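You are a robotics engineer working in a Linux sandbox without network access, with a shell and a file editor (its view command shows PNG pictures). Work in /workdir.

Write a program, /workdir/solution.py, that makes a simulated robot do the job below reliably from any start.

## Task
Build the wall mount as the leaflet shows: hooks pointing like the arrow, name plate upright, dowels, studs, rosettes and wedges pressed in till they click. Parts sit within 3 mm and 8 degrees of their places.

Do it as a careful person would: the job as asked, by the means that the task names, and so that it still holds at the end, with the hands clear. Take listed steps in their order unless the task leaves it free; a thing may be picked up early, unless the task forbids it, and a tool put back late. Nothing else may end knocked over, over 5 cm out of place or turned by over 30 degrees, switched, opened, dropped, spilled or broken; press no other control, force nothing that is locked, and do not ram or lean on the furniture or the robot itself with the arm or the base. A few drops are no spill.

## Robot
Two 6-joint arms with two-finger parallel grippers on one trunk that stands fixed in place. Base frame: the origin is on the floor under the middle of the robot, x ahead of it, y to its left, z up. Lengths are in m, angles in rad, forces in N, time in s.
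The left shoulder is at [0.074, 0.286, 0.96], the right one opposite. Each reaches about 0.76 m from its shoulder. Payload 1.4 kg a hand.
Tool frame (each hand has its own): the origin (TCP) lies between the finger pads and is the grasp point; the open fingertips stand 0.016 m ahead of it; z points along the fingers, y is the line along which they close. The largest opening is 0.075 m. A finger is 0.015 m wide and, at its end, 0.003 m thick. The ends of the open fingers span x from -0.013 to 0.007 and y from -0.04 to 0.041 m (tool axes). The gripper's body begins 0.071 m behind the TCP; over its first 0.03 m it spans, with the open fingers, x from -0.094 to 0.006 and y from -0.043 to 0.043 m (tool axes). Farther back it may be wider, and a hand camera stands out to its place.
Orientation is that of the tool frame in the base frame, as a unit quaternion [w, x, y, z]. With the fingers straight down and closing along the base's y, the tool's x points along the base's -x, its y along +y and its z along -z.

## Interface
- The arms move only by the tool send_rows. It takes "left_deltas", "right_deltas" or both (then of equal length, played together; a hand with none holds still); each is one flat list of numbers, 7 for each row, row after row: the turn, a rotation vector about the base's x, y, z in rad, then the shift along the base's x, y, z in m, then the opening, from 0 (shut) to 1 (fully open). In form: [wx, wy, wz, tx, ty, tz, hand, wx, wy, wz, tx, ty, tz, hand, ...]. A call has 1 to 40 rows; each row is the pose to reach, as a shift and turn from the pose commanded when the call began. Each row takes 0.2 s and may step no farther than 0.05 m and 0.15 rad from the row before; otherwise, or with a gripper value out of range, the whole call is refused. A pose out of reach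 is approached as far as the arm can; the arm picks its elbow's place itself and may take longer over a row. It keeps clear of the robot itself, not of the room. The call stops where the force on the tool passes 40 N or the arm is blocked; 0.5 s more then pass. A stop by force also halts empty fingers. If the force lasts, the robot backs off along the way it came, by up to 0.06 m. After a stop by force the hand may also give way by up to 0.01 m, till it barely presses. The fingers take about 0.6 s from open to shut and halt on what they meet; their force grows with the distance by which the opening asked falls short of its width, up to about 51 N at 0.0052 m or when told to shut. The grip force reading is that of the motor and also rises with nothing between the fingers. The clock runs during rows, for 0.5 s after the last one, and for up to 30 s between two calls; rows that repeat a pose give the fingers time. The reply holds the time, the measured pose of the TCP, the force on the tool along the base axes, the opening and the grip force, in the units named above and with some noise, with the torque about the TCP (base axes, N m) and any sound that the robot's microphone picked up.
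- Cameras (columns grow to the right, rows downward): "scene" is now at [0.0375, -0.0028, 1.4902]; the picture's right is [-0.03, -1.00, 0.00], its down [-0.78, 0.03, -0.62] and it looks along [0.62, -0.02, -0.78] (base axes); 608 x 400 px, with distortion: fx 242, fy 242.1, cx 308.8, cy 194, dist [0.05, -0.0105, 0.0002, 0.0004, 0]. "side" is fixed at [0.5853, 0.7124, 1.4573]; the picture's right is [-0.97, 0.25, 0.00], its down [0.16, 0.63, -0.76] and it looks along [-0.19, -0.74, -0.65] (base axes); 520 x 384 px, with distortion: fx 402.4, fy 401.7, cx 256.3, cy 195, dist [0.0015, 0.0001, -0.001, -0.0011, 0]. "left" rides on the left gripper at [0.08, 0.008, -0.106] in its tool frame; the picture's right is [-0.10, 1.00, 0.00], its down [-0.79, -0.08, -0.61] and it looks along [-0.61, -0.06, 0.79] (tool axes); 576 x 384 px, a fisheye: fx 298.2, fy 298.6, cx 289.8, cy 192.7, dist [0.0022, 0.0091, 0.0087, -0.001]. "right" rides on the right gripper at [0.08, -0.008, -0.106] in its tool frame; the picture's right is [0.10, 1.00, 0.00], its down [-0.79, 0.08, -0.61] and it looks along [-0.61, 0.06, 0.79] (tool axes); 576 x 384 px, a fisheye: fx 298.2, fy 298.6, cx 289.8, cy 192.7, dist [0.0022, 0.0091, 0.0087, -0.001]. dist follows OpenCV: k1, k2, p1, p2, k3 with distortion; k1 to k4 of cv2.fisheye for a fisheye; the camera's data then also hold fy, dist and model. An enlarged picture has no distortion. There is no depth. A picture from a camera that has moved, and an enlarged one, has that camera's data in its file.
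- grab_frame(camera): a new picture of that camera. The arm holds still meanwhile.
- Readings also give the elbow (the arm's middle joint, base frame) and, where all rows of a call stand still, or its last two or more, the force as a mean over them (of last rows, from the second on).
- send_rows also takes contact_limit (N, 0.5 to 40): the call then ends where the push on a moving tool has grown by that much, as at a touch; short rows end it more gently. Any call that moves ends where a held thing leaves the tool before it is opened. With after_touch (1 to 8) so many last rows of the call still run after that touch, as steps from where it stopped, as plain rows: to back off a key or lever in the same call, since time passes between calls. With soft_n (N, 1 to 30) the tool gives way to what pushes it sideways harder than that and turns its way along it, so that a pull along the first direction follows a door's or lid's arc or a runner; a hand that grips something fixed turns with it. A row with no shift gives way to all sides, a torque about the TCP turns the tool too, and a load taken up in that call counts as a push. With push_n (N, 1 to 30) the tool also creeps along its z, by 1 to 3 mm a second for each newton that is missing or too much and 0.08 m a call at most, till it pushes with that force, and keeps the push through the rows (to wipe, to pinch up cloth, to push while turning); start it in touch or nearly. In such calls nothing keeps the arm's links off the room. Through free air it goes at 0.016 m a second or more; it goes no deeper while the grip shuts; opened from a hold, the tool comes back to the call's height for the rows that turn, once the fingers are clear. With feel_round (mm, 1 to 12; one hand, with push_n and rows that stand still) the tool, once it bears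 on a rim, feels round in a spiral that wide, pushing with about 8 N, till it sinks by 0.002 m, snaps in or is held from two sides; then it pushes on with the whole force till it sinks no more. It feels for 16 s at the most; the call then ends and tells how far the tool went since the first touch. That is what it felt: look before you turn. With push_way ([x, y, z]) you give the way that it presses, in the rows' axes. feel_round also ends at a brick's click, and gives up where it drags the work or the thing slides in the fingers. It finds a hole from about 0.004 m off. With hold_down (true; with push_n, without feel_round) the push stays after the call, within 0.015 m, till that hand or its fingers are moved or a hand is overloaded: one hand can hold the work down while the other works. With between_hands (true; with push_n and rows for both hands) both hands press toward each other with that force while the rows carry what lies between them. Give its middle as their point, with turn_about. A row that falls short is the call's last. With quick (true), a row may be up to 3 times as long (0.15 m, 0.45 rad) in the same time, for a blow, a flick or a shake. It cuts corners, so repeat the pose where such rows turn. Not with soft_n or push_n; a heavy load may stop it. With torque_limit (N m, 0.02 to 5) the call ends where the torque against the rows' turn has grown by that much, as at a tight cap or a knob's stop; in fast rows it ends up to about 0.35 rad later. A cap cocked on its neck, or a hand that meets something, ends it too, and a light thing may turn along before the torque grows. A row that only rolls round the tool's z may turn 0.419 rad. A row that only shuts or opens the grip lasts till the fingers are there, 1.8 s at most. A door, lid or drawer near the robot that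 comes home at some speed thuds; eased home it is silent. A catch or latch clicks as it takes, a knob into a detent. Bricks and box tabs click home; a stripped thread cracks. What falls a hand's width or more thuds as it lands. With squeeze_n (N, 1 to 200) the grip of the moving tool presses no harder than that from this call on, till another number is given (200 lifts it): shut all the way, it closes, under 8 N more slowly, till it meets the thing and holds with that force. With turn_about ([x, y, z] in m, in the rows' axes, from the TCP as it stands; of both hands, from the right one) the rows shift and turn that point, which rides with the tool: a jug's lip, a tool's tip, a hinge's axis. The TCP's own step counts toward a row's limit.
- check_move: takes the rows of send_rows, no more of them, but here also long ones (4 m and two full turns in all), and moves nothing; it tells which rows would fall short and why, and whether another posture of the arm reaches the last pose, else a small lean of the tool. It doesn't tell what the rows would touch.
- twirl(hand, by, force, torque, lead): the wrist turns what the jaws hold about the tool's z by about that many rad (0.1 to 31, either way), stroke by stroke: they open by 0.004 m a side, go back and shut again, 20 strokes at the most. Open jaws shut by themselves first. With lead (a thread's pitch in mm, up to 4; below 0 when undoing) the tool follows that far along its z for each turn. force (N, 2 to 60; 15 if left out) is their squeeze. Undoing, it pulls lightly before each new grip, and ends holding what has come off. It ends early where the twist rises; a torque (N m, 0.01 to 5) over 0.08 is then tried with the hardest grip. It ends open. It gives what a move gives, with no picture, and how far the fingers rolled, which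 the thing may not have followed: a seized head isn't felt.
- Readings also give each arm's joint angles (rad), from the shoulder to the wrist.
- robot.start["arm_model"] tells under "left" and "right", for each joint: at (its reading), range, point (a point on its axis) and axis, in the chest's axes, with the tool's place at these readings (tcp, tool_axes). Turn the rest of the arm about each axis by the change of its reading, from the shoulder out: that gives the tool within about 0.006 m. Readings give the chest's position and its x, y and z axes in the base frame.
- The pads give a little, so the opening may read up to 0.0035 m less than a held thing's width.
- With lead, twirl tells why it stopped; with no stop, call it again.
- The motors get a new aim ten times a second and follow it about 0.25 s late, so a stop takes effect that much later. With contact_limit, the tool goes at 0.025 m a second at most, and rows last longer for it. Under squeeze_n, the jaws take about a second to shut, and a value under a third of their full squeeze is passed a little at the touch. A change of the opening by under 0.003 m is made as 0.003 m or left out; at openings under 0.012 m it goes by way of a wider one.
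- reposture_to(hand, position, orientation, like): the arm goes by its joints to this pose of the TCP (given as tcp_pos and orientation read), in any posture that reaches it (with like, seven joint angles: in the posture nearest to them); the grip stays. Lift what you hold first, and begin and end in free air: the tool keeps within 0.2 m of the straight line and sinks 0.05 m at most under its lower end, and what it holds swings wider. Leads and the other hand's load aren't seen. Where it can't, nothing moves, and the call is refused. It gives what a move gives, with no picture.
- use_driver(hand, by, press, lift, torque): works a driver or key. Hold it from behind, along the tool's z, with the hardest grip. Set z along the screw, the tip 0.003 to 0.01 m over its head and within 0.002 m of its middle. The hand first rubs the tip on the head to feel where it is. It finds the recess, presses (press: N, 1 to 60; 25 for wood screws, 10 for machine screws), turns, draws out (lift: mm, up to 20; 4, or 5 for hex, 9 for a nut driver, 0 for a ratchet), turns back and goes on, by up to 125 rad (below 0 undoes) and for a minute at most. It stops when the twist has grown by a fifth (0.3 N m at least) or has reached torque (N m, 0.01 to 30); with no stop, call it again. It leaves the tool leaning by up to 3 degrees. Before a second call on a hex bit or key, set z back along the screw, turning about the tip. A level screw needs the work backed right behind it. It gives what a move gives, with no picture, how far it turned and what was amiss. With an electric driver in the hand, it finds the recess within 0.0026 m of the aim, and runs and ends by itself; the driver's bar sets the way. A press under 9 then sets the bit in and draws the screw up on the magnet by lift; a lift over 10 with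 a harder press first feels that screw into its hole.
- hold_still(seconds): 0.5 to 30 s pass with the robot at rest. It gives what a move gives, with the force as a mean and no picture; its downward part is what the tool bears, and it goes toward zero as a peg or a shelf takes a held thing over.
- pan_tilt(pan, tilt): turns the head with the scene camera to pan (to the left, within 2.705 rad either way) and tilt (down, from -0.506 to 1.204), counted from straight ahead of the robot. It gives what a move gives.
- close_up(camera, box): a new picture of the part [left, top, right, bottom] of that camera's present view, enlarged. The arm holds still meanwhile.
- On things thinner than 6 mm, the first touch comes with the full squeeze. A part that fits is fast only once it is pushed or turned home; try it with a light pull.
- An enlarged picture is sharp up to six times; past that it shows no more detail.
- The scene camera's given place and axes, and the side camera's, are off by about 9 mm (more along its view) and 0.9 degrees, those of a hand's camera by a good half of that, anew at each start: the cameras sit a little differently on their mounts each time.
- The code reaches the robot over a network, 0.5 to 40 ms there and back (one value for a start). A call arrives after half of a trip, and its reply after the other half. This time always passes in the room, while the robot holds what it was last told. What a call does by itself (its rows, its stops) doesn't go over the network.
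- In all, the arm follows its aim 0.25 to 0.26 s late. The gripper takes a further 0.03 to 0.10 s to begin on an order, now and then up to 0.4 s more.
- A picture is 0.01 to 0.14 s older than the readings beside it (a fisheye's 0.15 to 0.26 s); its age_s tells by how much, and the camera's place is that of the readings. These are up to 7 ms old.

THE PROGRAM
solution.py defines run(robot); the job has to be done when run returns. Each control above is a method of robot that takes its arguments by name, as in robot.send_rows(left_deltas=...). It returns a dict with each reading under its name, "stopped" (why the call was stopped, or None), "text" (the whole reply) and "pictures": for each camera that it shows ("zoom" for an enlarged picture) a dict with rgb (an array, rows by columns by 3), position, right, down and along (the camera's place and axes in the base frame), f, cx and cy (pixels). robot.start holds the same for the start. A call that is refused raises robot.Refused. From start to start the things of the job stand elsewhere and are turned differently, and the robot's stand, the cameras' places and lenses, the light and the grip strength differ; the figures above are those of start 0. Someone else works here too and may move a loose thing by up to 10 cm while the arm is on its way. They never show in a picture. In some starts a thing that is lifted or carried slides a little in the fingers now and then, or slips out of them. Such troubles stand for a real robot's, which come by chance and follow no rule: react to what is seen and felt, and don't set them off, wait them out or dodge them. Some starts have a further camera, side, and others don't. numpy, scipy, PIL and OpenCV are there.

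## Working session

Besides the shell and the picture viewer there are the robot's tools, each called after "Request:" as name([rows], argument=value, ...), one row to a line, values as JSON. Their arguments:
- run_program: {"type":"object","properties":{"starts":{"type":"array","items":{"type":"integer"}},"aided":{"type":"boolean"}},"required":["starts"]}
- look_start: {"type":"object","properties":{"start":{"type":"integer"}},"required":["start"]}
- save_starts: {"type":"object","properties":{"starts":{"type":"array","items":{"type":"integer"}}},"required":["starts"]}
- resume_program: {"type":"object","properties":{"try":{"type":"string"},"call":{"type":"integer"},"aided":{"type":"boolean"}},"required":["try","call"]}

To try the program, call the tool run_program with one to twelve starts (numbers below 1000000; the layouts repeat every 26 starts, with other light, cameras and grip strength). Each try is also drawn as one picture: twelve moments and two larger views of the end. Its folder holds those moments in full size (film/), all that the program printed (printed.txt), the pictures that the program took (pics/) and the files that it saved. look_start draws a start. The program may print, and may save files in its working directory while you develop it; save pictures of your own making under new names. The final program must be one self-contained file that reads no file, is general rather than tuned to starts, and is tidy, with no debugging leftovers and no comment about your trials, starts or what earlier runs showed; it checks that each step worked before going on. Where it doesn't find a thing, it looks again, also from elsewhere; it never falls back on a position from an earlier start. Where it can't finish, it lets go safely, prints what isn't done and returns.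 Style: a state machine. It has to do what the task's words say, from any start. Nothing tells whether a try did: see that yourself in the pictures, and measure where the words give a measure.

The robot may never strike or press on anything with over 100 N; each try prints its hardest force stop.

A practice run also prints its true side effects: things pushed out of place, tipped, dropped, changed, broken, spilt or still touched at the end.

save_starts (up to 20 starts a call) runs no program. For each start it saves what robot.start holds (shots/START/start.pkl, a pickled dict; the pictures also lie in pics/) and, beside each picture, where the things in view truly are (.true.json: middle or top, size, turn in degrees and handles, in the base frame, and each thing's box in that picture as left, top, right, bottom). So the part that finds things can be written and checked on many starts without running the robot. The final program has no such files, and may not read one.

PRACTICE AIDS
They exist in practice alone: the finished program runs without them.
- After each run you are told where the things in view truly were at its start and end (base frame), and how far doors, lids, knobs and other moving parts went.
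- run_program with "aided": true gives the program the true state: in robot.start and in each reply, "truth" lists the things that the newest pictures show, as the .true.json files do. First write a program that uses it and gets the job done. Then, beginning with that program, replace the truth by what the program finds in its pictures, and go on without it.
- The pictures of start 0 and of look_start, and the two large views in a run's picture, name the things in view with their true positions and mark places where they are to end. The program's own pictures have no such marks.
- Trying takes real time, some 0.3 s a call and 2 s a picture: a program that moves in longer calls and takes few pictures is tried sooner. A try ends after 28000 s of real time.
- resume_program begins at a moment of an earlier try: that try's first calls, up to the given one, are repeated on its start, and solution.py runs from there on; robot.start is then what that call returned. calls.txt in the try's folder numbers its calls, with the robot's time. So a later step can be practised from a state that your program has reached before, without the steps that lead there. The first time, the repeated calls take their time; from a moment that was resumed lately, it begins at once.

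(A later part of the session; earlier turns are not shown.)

```bash
cd /workdir; ls; wc -l src/*
```

```text
build.py
crop.py
ed.py
exp
kin.py
lg
lib.py
limit.txt
mont.py
ortho.py
pics
py
runs
shots
solution.py
src
start0
truth.py
v
    18 src/00_head.py
    84 src/05_dev.py
    69 src/10_poses.py
   191 src/20_shapes.py
   218 src/30_views.py
    80 src/40_tray.py
   119 src/42_parts.py
    61 src/43_relief.py
    99 src/45_gripper.py
   147 src/46_grips.py
   166 src/50_arms.py
   336 src/55_finding.py
   255 src/58_planning.py
   212 src/60_rig.py
    49 src/62_holding.py
    96 src/65_bench.py
   427 src/70_job.py
  2627 total
```

```bash
cd /workdir; cat src/70_job.py
```

```text
# ---------------------------------------------------------------- the job

State = enum.Enum("State", "PREPARE CALIBRATE SURVEY SEARCH PLAN APPROACH GRASP CARRY ALIGN ENTER PUSH RELEASE CHECK "
                           "PRESS RECOVER INSPECT FINISH")
# Tool poses of the left hand from which its camera sees the tray: place, yaw and tilt in degrees.
CALIBRATION_POSES = [((-0.1, 0.1, 0.17), 0, 35), ((-0.08, 0.12, 0.15), -80, 10), ((-0.12, 0, 0.16), -30, 20),
                     ((-0.1, 0.25, 0.15), 60, 15), ((-0.05, 0.3, 0.14), 0, 30)]
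SEARCH_POSES = [((-0.02, 0.1, 0.2), 0, 0), ((0, 0.36, 0.2), 0, 0), ((0.1, 0.3, 0.2), 0, 15),
                ((-0.1, 0.2, 0.2), -80, 0), ((-0.1, 0.45, 0.2), 60, 0)]
MOST_TROUBLES = 40
MOST_LAG = np.repeat([6 * MM, 1.5 * DEG], 3)


class Job:
    """The state machine. Each state is a method that returns the next state; a Trouble leads to RECOVER."""

    def __init__(self, robot):
        self.rig = Rig(robot)
        self.troubles = (Trouble, robot.Refused)
        self.troubles = Exception  # dev
        self.bench = None
        self.arm = self.part = self.transfer = self.target = self.held = None
        self.counts = Counter()

    def run(self):
        state = State.PREPARE
        state = resumed(self, state)  # dev
        while state:
            log("==", state.name, self.part and self.part.kind.name, "%.0f s, cpu %.0f, %d MB" % (time.time() - STARTED, time.process_time(), __import__("resource").getrusage(0).ru_maxrss / 1000))  # dev
            checkpoint(self, state)  # dev
            try:
                state = getattr(self, state.name.lower())()
            except self.troubles as trouble:
                print(f"{state.name.lower()}: {trouble}")
                if not isinstance(trouble, Trouble): log("CRASH", __import__("traceback").format_exc())  # dev
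                self.counts["troubles"] += 1
                worn_out = self.counts["troubles"] > MOST_TROUBLES + 5 or self.bench is None
                state = None if state is State.FINISH else State.FINISH if worn_out else State.RECOVER

    # ------------------------------------------------------------ looking

    def look(self, pressing=False):
        held = [] if self.held is None else [(self.part.kind.shape, self.held)]
        return self.rig.look(self.arm, self.bench.things(self.part if held else None), held, pressing)

    def tool_in(self, view):
        return view.pose @ inverse(self.arm.mount)

    def hiding(self, view, part):
        """What may hide a part in a view of the hand's camera."""
        near = [other for other in self.bench.parts if other is not part
                and np.linalg.norm(other.middle - view.eye) < np.linalg.norm(part.middle - view.eye) + 0.1]
        return [(gripper_shape(round(self.arm.gap / MM)), self.tool_in(view)), (TRAY, np.eye(4)), *shapes_of(near)]

    def refit(self, part, wide, moves, earlier=()):
        """Fits a part that stands by itself to a view of the hand's camera. Returns the pose and its support."""
        shape, others = part.kind.shape, self.hiding(wide, part)
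        close = self.rig.look_closely(self.arm, wide, part)
        T, _ = fit_pose([close], shape, part.pose, moves, others, (5 * MM, 2 * MM))
        T, _ = fit_pose([*earlier, close], shape, T, moves, others, FINE[1:3])
        T, weights = fit_pose([close], shape, T, moves * 0.1, others, FINE[2:3])
        log("refit", part.kind.name, short(difference(T, part.pose)), len(weights), weights.mean(), "at", (T[:3, 3] / MM).round(1))  # dev
        snap("refit", close, [(shape, T)], others=others)  # dev
        return T, weights.sum() / (len(weights) + 3)

    def look_at_held(self, pressing=False):
        """Finds the part in the fingers anew and sets its pose. Returns the wide view."""
        if not self.holding():
            raise Trouble(f"the fingers are {self.arm.gap / MM:.1f} mm apart, which is not the part's width")
        view, part = self.look(pressing), self.part
        tool = self.tool_in(view)
        part.pose = tool @ self.held
        close, others = self.rig.look_closely(self.arm, view, part), self.hiding(view, part)
        T, support = fit_in_fingers(close, part.kind.shape, part.pose, tool, others)
        log("held", short(difference(inverse(tool) @ T, self.held)), support, "at", (T[:3, 3] / MM).round(1), "axis", (T[:2, 2] / DEG).round(1))  # dev
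        snap("held", close, [(part.kind.shape, T)], others=others)  # dev
        if support > 0.35:
            part.pose, self.held = T, inverse(tool) @ T
        elif not pressing:
            raise Trouble(f"the {part.kind.name} does not show in the fingers as it should")
        return view

    def holding(self):
        """Whether the fingers stand as far apart as the part is wide."""
        return abs(self.arm.gap + 1.5 * MM - self.transfer.width) < 3 * MM

    def lookouts(self, arm, poses):
        """Takes the arm to each of these poses in turn, and yields its camera's view."""
        self.take(arm)
        arm.opening, relief = 1.0, self.bench.relief()
        for (x, y, z), yaw, tilt in poses:
            T = tool_pose((x, y * arm.side, z), yaw * DEG * arm.side, tilt * DEG)
            self.rig.travel(arm, arm.within_reach(T), relief)
            if not arm.mount_known:
                self.rig.find_fingers(arm)
            if arm.mount_known:
                yield self.look()

    def take(self, arm):
        """Makes this the working arm, with the other one out of its way."""
        self.arm = arm
        for other in self.rig.arms:
            if other is not arm:
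                self.rig.park(other, self.bench.relief)

    def take_stock(self, view, around, reach):
        """Takes stock of the parts within that distance of a point, by a view of the hand's camera."""
        flat = mosaic([view], *(around[:2, None] + (-reach, reach)), grain=0.5 * MM)
        self.bench.take_stock(flat, [(gripper_shape(round(self.arm.gap / MM)), self.tool_in(view))])

    # ------------------------------------------------------------ states

    def prepare(self):
        for arm in self.rig.arms:
            self.rig.follow(arm, [arm.parked])
        for pan, tilt in ((0.0, 1.0), (0.1, 0.9), (-0.1, 1.1)):
            self.rig.call("pan_tilt", pan=pan, tilt=tilt)
            if self.rig.find_tray():
                self.bench = Bench(self.rig.arms[0].base, find_leaflet(self.rig.head))
                return State.SURVEY
        raise Trouble("the tray is not to be seen")

    def survey(self):
        self.part = None
        self.take(None)
        self.bench.take_stock(self.rig.overview())
        return State.PLAN if all(arm.calibrated for arm in self.rig.arms) else State.CALIBRATE

    def calibrate(self):
        for arm in self.rig.arms:
            for _ in self.lookouts(arm, CALIBRATION_POSES * 2):
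                if arm.calibrated:
                    break
            if not arm.calibrated:
                raise Trouble(f"the {arm.hand} hand's camera does not find the tray or the fingers")
        return State.PLAN

    def search(self):
        kind = self.bench.open_places()[0].kind
        for arm in self.rig.arms:
            for view in self.lookouts(arm, SEARCH_POSES):
                self.take_stock(view, arm.tool[:3, 3], 0.25)
                if self.bench.loose(kind):
                    return State.PLAN
        self.counts["searches"] += 1
        print(f"search: no loose {kind.name} is to be seen")
        return State.SURVEY if self.counts["searches"] < 2 else State.FINISH

    def plan(self):
        if self.counts["troubles"] > MOST_TROUBLES:
            return State.FINISH
        self.part = next((part for part in self.bench.parts if part.place and not part.home), None)
        if self.part:
            return State.PRESS
        places = self.bench.open_places()
        if places and give_up(self, places[0].kind): return State.PLAN  # dev
        if not places:
            return State.INSPECT
        if not self.bench.loose(places[0].kind):
            return State.SEARCH
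        self.transfer = self.bench.next_transfer(places, self.rig.arms)
        if self.transfer is None:
            print(f"plan: no hand can bring a {places[0].kind.name} to its place")
            return State.FINISH
        self.part, self.target = self.transfer.part, self.transfer.target
        self.part.pose = self.transfer.source.pose
        log("plan", self.transfer.arm.hand, self.transfer.cost, "width", self.transfer.width / MM, *[(lean(s.tool), s.play / MM, (s.pose[:3, 3] / MM).round(1)) for s in (self.transfer.source, self.target)], "grip", (inverse(self.part.pose) @ self.transfer.source.tool)[:3, 3] / MM)  # dev
        return State.APPROACH

    def approach(self):
        """Comes down to the part in two steps, and finds it anew at each."""
        arm, part, source = self.transfer.arm, self.part, self.transfer.source
        self.take(arm)
        behind = inverse(source.pose) @ source.tool @ pose(-EZ * self.transfer.retreat)
        arm.opening = min((self.transfer.width + 2 * source.play) / FULL_GAP, 1.0)
        T = part.pose @ behind
        self.rig.travel(arm, arm.raised(T, T[2, 3] + 0.05), self.bench.relief())
        view = self.look()
        T, support = self.refit(part, view, resting_moves(part))
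        if support < (0.33 if part.seen_closely else 0.5):
            return self.look_around(view)
        part.pose = T
        place = self.bench.place_taken_by(part)
        if place:
            part.place, self.rig.clicked = place, False
            return State.CHECK
        far, turn = apart(part.pose, source.pose)
        if far > 4 * MM or turn > 8 * DEG:
            self.counts["troubles"] += 0.25
            return State.PLAN
        if self.rig.glide(arm, part.pose @ behind, contact_limit=20):
            raise Trouble("the hand met something above the part")
        T, support = self.refit(part, self.look(), resting_moves(part), [view])
        if support < 0.3 or apart(T, part.pose)[0] > 4 * MM:
            raise Trouble(f"the {part.kind.name} is no longer where it was seen")
        part.pose = T
        return State.GRASP

    def look_around(self, view):
        """Looks for the part in the rest of this view, since it is not where it was taken to be."""
        part, bench = self.part, self.bench
        print(f"The {part.kind.name} is not where it was taken to be.")
        self.counts["troubles"] += 1
        bench.parts.remove(part)
        bench.doubts.append(part)
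        missing = bench.missing(part.kind)
        self.take_stock(view, part.middle, 0.16)
        return State.PLAN if bench.missing(part.kind) < missing else State.SURVEY

    def grasp(self):
        arm, part = self.arm, self.part
        grip = inverse(self.transfer.source.pose) @ self.transfer.source.tool
        goal = part.pose @ grip
        for attempt in range(3):
            if self.rig.creep(arm, goal, -goal[:3, 2] * 7 * MM if attempt else None, contact_limit=15):
                raise Trouble(f"the fingers met something beside the {part.kind.name}")
            self.look()
            miss = apart(arm.tool, goal)[0]
            log("miss", short(difference(arm.tool, goal)))  # dev
            if miss < 1.4 * MM:
                break
            arm.lag = np.clip(difference(arm.aim, arm.tool), -3 * MM, 3 * MM)
        if miss > 3 * MM:
            raise Trouble(f"the fingers stay {miss / MM:.0f} mm short of their place on the {part.kind.name}")
        self.held = pinched(inverse(arm.tool) @ part.pose, grip)
        self.rig.set_gap(arm, 0)
        self.look_at_held(pressing=True)
        return State.CARRY

    def goal(self):
        """The pose in which the held part is to be let go."""
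        place = self.target.place
        return nudged(self.target.pose, self.bench.play_at(place)) if place else self.target.pose

    def over_mouth(self, height):
        """The held part's pose at that height over the one in which it begins to enter."""
        goal, place = self.goal(), self.target.place
        if place:
            return shifted(goal, place.mouth(height)[:3, 3] - self.target.pose[:3, 3])
        depth = -self.bench.relief(self.part).grown(2).clearance(apply(goal, self.part.kind.shape.skin))
        return shifted(goal, EZ * (max(depth, 0) + height))

    def carry(self):
        arm = self.arm
        load = apply(self.held, self.part.kind.shape.skin)
        self.rig.travel(arm, self.over_mouth(14 * MM) @ inverse(self.held), self.bench.relief(self.part),
                        load[::len(load) // 300 + 1], leaving=[arm.raised(arm.tool, arm.tool[2, 3] + 0.022)])
        self.counts["entries"] = 0
        return State.ALIGN

    def align(self):
        """Brings the part down to just over its mouth, steering by the camera."""
        arm, place = self.arm, self.target.place
        sideways = np.cross(EZ, unit(arm.tool[:3, 3] - arm.shoulder))
        back = EZ * 8 * MM + sideways * np.copysign(3 * MM, -sideways[0])
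        for attempt in range(7):
            view = self.look_at_held()
            far, turn = apart(self.target.pose @ inverse(self.held), self.target.tool)
            if far > 3.5 * MM or turn > 4 * DEG:
                return self.choose_release(self.bench.open_places() if place else [])
            if place and place.guide and attempt < 2:
                self.check_guide(self.bench.guide_of(place), view)
            goal = self.over_mouth(3 * MM)
            miss = difference(self.part.pose, goal)
            log("miss", short(miss))  # dev
            if attempt == 6 or attempt and fits_mouth(self.part.kind, miss, (0.85 + 0.15 * attempt) * (1 if place else 2)):
                break
            if attempt:
                arm.lag = np.clip(arm.lag + 0.8 * (difference(arm.aim, arm.tool) - arm.lag), -MOST_LAG, MOST_LAG)
            if self.rig.creep(arm, goal @ inverse(self.held), back, contact_limit=12):
                raise Trouble(f"the hand or the {self.part.kind.name} met something on the way down")
        arm.lag = difference(arm.aim, arm.tool)
        self.rig.clicked = False
        return State.ENTER

    def check_guide(self, guide, view):
        """Finds anew the part through which the held one is to go."""
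        T, weights = fit_pose([view], guide.kind.shape, guide.pose, likely_moves(1 * MM, 1e-5, 1e-4, 1 * DEG),
                              self.hiding(view, guide), (4 * MM, 2 * MM, 0.8 * MM))
        log("guide", guide.kind.name, short(difference(T, guide.place.pose)), len(weights), weights.mean())  # dev
        if len(weights) > 30 and weights.mean() < 0.25:
            raise Trouble(f"the {guide.kind.name} does not show in its place")
        guide.pose = T

    def choose_release(self, places):
        """Plans anew where to let go of the part as it now lies in the fingers."""
        self.target = plan_release(self.transfer, self.held, places, self.bench.surroundings(self.part))
        self.counts["troubles"] += 0.25
        if self.target is None:
            raise Trouble(f"there is no room to put the {self.part.kind.name} down as it is held")
        log("release at", self.target.pose[:3, 3] / MM, lean(self.target.tool), bool(self.target.place))  # dev
        return State.CARRY

    def enter(self):
        """Lowers the part gently as far as it goes without a push, and looks whether it went in."""
        arm, part, place = self.arm, self.part, self.target.place
        rim = place.last_rim if place else self.over_mouth(0)[2, 3]
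        low = max(self.goal()[2, 3], place.pose[2, 3] + 4 * MM if place and place.clicks else -1)
        if rim - low < 3 * MM:
            return State.PUSH
        self.rig.glide(arm, shifted(arm.aim, EZ * (low - MM - part.pose[2, 3])), stride=1.5 * MM, contact_limit=12)
        self.look_at_held(pressing=True)
        if part.pose[2, 3] < rim - 2.2 * MM:
            return State.PUSH
        log("BLOCKED")  # dev
        self.rig.glide(arm, shifted(arm.tool, EZ * (self.over_mouth(10 * MM) - part.pose)[2, 3]), stride=3 * MM)
        self.counts["entries"] += 1
        if self.counts["entries"] > 4:
            raise Trouble(f"the {part.kind.name} does not go in")
        return State.ALIGN

    def push(self):
        """Takes the part all the way down, harder each time until it clicks."""
        place, goal = self.target.place, self.goal()
        clicks = place and place.clicks and goal[2, 3] < place.pose[2, 3] + MM
        self.press_down(goal @ inverse(self.held), clicks)
        self.look_at_held(pressing=True)
        if not (clicks or self.rig.clicked) and self.part.pose[2, 3] > goal[2, 3] + 3 * MM:
            raise Trouble(f"the {self.part.kind.name} stops short")
        return State.RELEASE

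    def press_down(self, tool, clicks):
        for force in (17, 24, 30) if clicks else (2,):
            self.rig.bear(self.arm, tool, force)
            if self.rig.clicked:
                break

    def release(self):
        self.let_go(self.target.play)
        self.part.place = self.target.place
        if self.part.place:
            self.part.pose = self.part.place.nearest(self.part.pose)
        return State.CHECK

    def let_go(self, play):
        """Opens the fingers and draws them back from the part."""
        self.held = None
        self.rig.glide(self.arm, self.arm.tool @ pose(-EZ * self.transfer.retreat), wait=2,
                       opening=min((self.transfer.width + 2 * play) / FULL_GAP, 1.0))

    def check(self):
        """Looks how the part has come to rest."""
        part, place = self.part, self.part.place
        view = self.look()
        T, support = self.refit(part, view, likely_moves(1 * MM, 2 * MM, 2 * DEG, 2 * DEG) if place else resting_moves(part))
        if place and place.clicks and self.rig.clicked:
            log("placed", part.kind.name, short(difference(T, place.pose)), "clicked")  # dev
            part.pose, part.home = place.pose, True
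            return State.SURVEY
        if support < 0.38:
            return self.look_around(view)
        part.pose, part.seen_closely = T, True
        if place and not place.takes(T):
            print(f"The {part.kind.name} is off its place.")
            part.place = None
            self.counts["troubles"] += 1
        elif place:
            part.home = T[2, 3] < place.pose[2, 3] + 1.5 * MM and (not place.clicks or self.counts[place] >= 2)
            log("placed", part.kind.name, short(difference(T, place.pose)), "home", part.home)  # dev
            if not part.home:
                return State.PLAN
        return State.SURVEY

    def press(self):
        """Presses a part home with a fingertip."""
        part, place = self.part, self.part.place
        self.counts[place] += 1
        found = plan_press(part, self.rig.arms, self.bench.surroundings(part)) if self.counts[place] < 6 else None
        if found is None:
            print(f"press: the {part.kind.name} cannot be pressed home")
            return State.FINISH
        arm, gap, down = found
        log("press", arm.hand, lean(down), down[:3, 3] / MM)  # dev
        self.take(arm)
        proud = max(part.pose[2, 3] - place.pose[2, 3], 0)
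        self.rig.travel(arm, shifted(down, EZ * (proud + 0.03)), self.bench.relief())
        self.rig.set_gap(arm, gap)
        goal = shifted(down, EZ * (proud + 3 * MM))
        self.look()
        for _ in range(3):
            self.rig.creep(arm, goal, EZ * 8 * MM, contact_limit=15)
            self.look()
            arm.lag = difference(arm.aim, arm.tool)
            log("miss", short(difference(arm.tool, goal)))  # dev
            if np.linalg.norm((arm.tool - goal)[:2, 3]) < 0.8 * MM:
                break
        self.rig.clicked = False
        self.press_down(down, True)
        self.look(pressing=True)  # dev
        self.rig.glide(arm, shifted(down, EZ * (proud + 0.03)))
        part.pose = shifted(part.pose, -EZ * proud * self.rig.clicked)
        return State.CHECK

    def recover(self):
        """Puts down what the hand holds, or else takes the hand away."""
        arm = self.arm
        if self.transfer and self.part is self.transfer.part:
            self.bench.failures.append(arm.tool)
        if self.held is not None:
            self.counts["recoveries"] += 1
            if self.holding() and self.counts["recoveries"] < 3:
                return self.choose_release([])
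            self.let_go(4 * MM)
        self.counts["recoveries"] = 0
        return State.SURVEY

    def inspect(self):
        """Looks the whole wall mount over with each hand's camera."""
        for arm in self.rig.arms:  # dev
            for view in self.lookouts(arm, [((-0.02, 0.06, 0.15), 0, 10)]):  # dev
                for part in self.bench.parts:  # dev
                    if part.place and part.middle[1] * arm.side > -0.01: log("   final", part.kind.name, short(difference(self.refit(part, view, likely_moves(0.7 * MM, 2 * MM, 2 * DEG, 2 * DEG))[0], part.place.pose)))  # dev
        return State.FINISH

    def finish(self):
        if self.held is not None:
            self.let_go(4 * MM)
        parts = self.bench.parts if self.bench else []
        left = Counter(place.kind.name for place in PLACES if not any(p.place is place and p.home for p in parts))
        print("Not done: " + ", ".join(f"{count} x {name}" for name, count in left.items()) if left else "Done.")
        if self.bench:
            self.take(None)
        return None


def run(robot):
    Job(robot).run()
```

```bash
cd /workdir; cat src/60_rig.py
```

```text
# ---------------------------------------------------------------- the robot's controls

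class Trouble(Exception):
    """A step did not go as planned; the message tells what was seen or felt."""


class Rig:
    """Moves the arms and takes pictures, in the work frame."""

    def __init__(self, robot):
        self.robot = robot
        self.arms = [Arm(hand) for hand in HANDS]
        self.reply = robot.start
        self.head = None
        self.clicked = False
        for arm in self.arms:
            if "left_tcp_pos" not in robot.start: continue  # dev
            arm.take_readings(robot.start)
            arm.commanded = arm.read

    def call(self, control, **arguments):
        self.reply = getattr(self.robot, control)(**arguments)
        for arm in self.arms:
            if arm.hand + "_tcp_pos" in self.reply:
                arm.take_readings(self.reply)
        sounds = " ".join(line for line in self.reply["text"].splitlines() if line.startswith("heard"))
        self.clicked |= "snap" in sounds or "click" in sounds
        trace(control, arguments, self)  # dev
        return self.reply

    def send(self, arm, poses, opening=None, **options):
        """Runs through commanded poses of the base frame, one a row. Returns why it stopped, or None."""
        arm.opening = arm.opening if opening is None else opening
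        if inject(self, arm, poses): return "the held thing left the tool"  # dev
        for first in range(0, len(poses), 40):
            batch = np.array(poses[first:first + 40])
            steps = difference(batch, arm.commanded)
            rows = np.c_[steps[:, 3:], steps[:, :3], np.full(len(steps), arm.opening)]
            stopped = self.call("send_rows", **{arm.hand + "_deltas": rows.ravel().tolist()}, **options)["stopped"]
            arm.commanded = arm.read if stopped else batch[-1]
            log("     lag", short(difference(batch[-1], arm.read)))  # dev
            if stopped:
                return stopped
        return None

    def follow(self, arm, path, stride=0.04, rest=0, wait=0, **options):
        """Runs through a list of joint readings, in rows of about that length, with still rows before and after."""
        poses, last = [arm.commanded] * wait, arm.linkage.joints(arm.commanded)
        for q in path:
            fine = arm.linkage.chain(np.linspace(last, q, 9))[2]
            far, turn = apart(fine[1:], fine[:-1])
            count = int(np.ceil(8 * max(far.max() / stride, turn.max() / min(stride * 5, 0.14), 1e-3)))
            poses += list(arm.linkage.chain(np.linspace(last, q, count + 1)[1:])[2])
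            last = q
        return self.send(arm, poses + poses[-1:] * rest, **options)

    def glide(self, arm, *poses, stride=0.01, rest=2, **options):
        """Moves the tool through these poses in straight lines. Returns why it stopped, or None."""
        path = [q for A, B in zip((arm.aim, *poses), poses) for q in arm.straight(A, B, stride)]
        return self.follow(arm, path, rest=rest, **options)

    def creep(self, arm, goal, back=None, **options):
        """Eases the tool in to a goal, after backing off from it by that shift. The joints then lag much alike each time."""
        goal = nudged(goal, arm.lag)
        starts = [arm.aim] if back is None else [shifted(goal, back)] * 2
        far = apart(starts[0], goal)[0]
        steps = [between(goal, starts[0], left / far) for left in np.array([8, 5.5, 3.5, 2, 1, 0.4]) * MM if left < far]
        return self.glide(arm, *starts[1:], *starts[1:], *steps, goal, **options)

    def bear(self, arm, goal, force):
        """Takes the tool to a goal, presses straight down there with that force, and eases off again."""
        path = arm.straight(arm.aim, nudged(goal, arm.lag), 2 * MM)
        shares = (0.2, 0.4, 0.6, 0.75, 0.9, 1, 1, 1, 0.6, 0.2) if force > 8 else (0.5, 1, 1)
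        path += [arm.bearing(path[-1], force * share) for share in shares] + path[-1:]
        self.follow(arm, path, rest=2, contact_limit=min(force + 14, 36))

    def travel(self, arm, goal, relief, load=None, room=0.015, leaving=()):
        """Moves the tool through the leaving poses, then over the relief to the goal; load lists what it holds."""
        cloud = np.vstack([hand_points(arm.gap), *([] if load is None else [load])])
        relief, arm.commanded = relief.grown(8), arm.read
        poses = [arm.aim, *leaving]
        for height in np.arange(0.03, 0.32, 0.01):
            ends = arm.raised(poses[-1], height), arm.raised(goal, height)
            tools = arm.pose_at(np.linspace(*arm.joints_for(np.array(ends)), 50))
            if min(relief.clearance(points).min() for points in (apply(tools, cloud), wrist_points(tools))) > room:
                break
        path = [q for A, B in zip(poses, poses[1:]) for q in arm.straight(A, B, 0.01)]
        path += arm.straight(poses[-1], ends[0], 0.02) + [arm.joints_for(ends[0]), arm.joints_for(ends[1])]
        arm.offset = arm.lag = np.zeros(6)
        path += [path[-1]] + arm.straight(ends[1], goal, 0.02)
        stopped = self.follow(arm, path, rest=2)
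        if stopped or apart(arm.tool, goal)[0] > 0.012:
            raise Trouble(f"the {arm.hand} hand did not get through: {stopped or 'it fell short'}")

    def park(self, arm, relief_of):
        if np.abs(arm.q - arm.parked).max() > 0.05:
            self.travel(arm, arm.pose_at(arm.parked), relief_of(), room=0.03)

    def set_gap(self, arm, gap, **options):
        self.send(arm, [arm.commanded] * 2, opening=min(gap / FULL_GAP, 1.0), **options)

    def picture(self, camera, box=None):
        if box is None:
            return View(self.call("grab_frame", camera=camera)["pictures"][camera])
        return View(self.call("close_up", camera=camera, box=[int(v) for v in box])["pictures"]["zoom"])

    def close_up(self, camera, wide, points, least):
        """An enlarged picture of these points of a wide one, no smaller than so many of its pixels."""
        pixels = wide.project(points)
        low, high = pixels.min(0), pixels.max(0)
        half = np.minimum(np.maximum((high - low) / 2, least / 2), wide.size / 2)
        middle = np.clip((low + high) / 2, half, wide.size - half)
        view = self.picture(camera, np.r_[middle - half, middle + half])
        view.pose = wide.pose
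        return view

    def look_closely(self, arm, wide, part):
        """A close-up of a part from where the hand's camera took this wide picture; that one itself for a long part."""
        shape = part.kind.shape
        if shape.size > 0.1:
            return wide
        view = self.close_up(arm.hand, wide, apply(part.pose, shape.middle + (shape.corners - shape.middle) * 1.5), 64)
        view.faint = 0.07
        return view

    def find_tray(self):
        """Sets the work frame by the head camera. Returns whether the tray was found."""
        wide = self.picture("scene")
        wide.pose = inverse(flat_pose(0.52, 0, 0.751)) @ wide.told
        likeness, seen = tray_likeness(wide), wide.pose
        tries = [flat_pose(x, y, 0, yaw) @ seen for x in np.arange(-0.2, 0.2, 0.02)
                 for y in np.arange(-0.24, 0.25, 0.02) for yaw in np.arange(-3, 4) * 5 * DEG]
        wide.pose = max(tries, key=likeness)
        likeness, seen = tray_likeness(wide), wide.pose
        step, _ = search(lambda x: likeness(nudged(seen, x, np.zeros(3))), np.repeat([0.012, 0.02], 3))
        wide.pose = nudged(seen, step, np.zeros(3))
        locate_camera([wide], TRAY, reaches=(4, 2))
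        views = [self.close_up("scene", wide, box_corners(MAT[:2], y, [0]), 60) for y in ((-0.42, 0), (0, 0.42))]
        _, weights = locate_camera(views, TRAY, reaches=(8, 4, 2))
        base = views[0].pose @ inverse(views[0].told)
        wide.pose = base @ wide.told
        self.head = wide
        origin = inverse(base)[:3, 3]
        for arm in self.arms:
            arm.base = inverse(flat_pose(*origin, -yaw_of(base)))
        log("tray", origin, yaw_of(base) / DEG, weights.mean())  # dev
        return weights.mean() > 0.4

    def find_fingers(self, arm):
        """Measures how the hand's camera sits, if the fingers show well enough."""
        views, gaps = [self.picture(arm.hand)], [arm.gap]
        for gap in (0.055, 0.03):
            self.set_gap(arm, gap)
            views.append(self.picture(arm.hand, (190, 125, 390, 258)))
            gaps.append(arm.gap)
        self.set_gap(arm, FULL_GAP)
        for view in views:
            view.pose = inverse(arm.read) @ view.told
        arm.mount, support = find_mount(views, gaps)
        log("mount", arm.hand, difference(arm.mount, inverse(arm.read) @ views[0].told) * 1000, support)  # dev
        arm.mount_known = support > 0.45

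    def overview(self):
        """A view straight down on the table, joined from enlarged pictures of the head camera."""
        boxes = [box_corners((-0.24, 0.2), (y - 0.165, y + 0.165), [0]) for y in (-0.39, -0.13, 0.13, 0.39)]
        views = [self.close_up("scene", self.head, box, 60) for box in boxes]
        wide = self.picture("scene")
        self.follow_tray(views)
        for view in [wide] + views:
            view.pose = self.head.pose
        return mosaic([wide] + views, (-0.26, 0.3), (-0.62, 0.62))

    def follow_tray(self, views):
        """Lets the work frame go along with the tray, if these views of the head camera show that it has slid."""
        T, weights = fit_pose(views, TRAY, np.eye(4), likely_moves(5 * MM, 1e-6, 1e-6, 1 * DEG), (), (8 * MM, 4 * MM, 2 * MM))
        far, turn = apart(T, np.eye(4))
        log("tray at", short(difference(T, np.eye(4))), weights.mean())  # dev
        if far + 0.3 * turn > 1.5 * MM and weights.mean() > 0.4:
            self.head.pose = inverse(T) @ self.head.pose
            for arm in self.arms:
                arm.base = inverse(T) @ arm.base
                arm.sightings = [(q, inverse(T) @ tool) for q, tool in arm.sightings]

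    def look(self, arm, things=(), held=(), pressing=False):
        """A picture of the hand's camera, placed by the tray in it, or by the readings where the tray doesn't show.

        Things and held list (shape, pose) pairs that may hide the tray, the latter in the tool frame.
        """
        view = self.picture(arm.hand)
        expected = arm.tool @ arm.mount
        carried = [(gripper_shape(round(arm.gap / MM)), np.eye(4)), *held]
        known = arm.calibrated
        for rough in (False, True) if known else (True,):
            view.pose = expected
            if rough:
                likeness = tray_likeness(view, [(s, arm.tool @ T) for s, T in carried])
                spread = np.repeat([0.004, 0.015] if known else [0.012, 0.05], 3)
                view.pose = nudged(expected, search(lambda x: likeness(nudged(expected, x)), spread)[0])
            others = [*things, *((s, view.pose @ inverse(arm.mount) @ T) for s, T in carried)]
            information, weights = locate_camera([view], TRAY, others, (8, 4, 2.5), *((0.003, 0.015) if known else ()))
            seen = view.pose @ inverse(arm.mount)
            log("look", arm.hand, rough, len(weights), weights.mean(), short(difference(seen, arm.tool)))  # dev
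            if len(weights) > 60 and weights.mean() > 0.45 and (not known or apart(seen, arm.tool)[0] < 0.012):
                if not pressing:
                    if np.trace(np.linalg.inv(information + np.eye(6))[:3, :3]) < (0.7 * MM) ** 2:
                        arm.learn(seen)
                    arm.offset = difference(seen, arm.pose_at(arm.q))
                return view
            if len(weights) <= 60:
                break
        view.pose = expected
        return view
```

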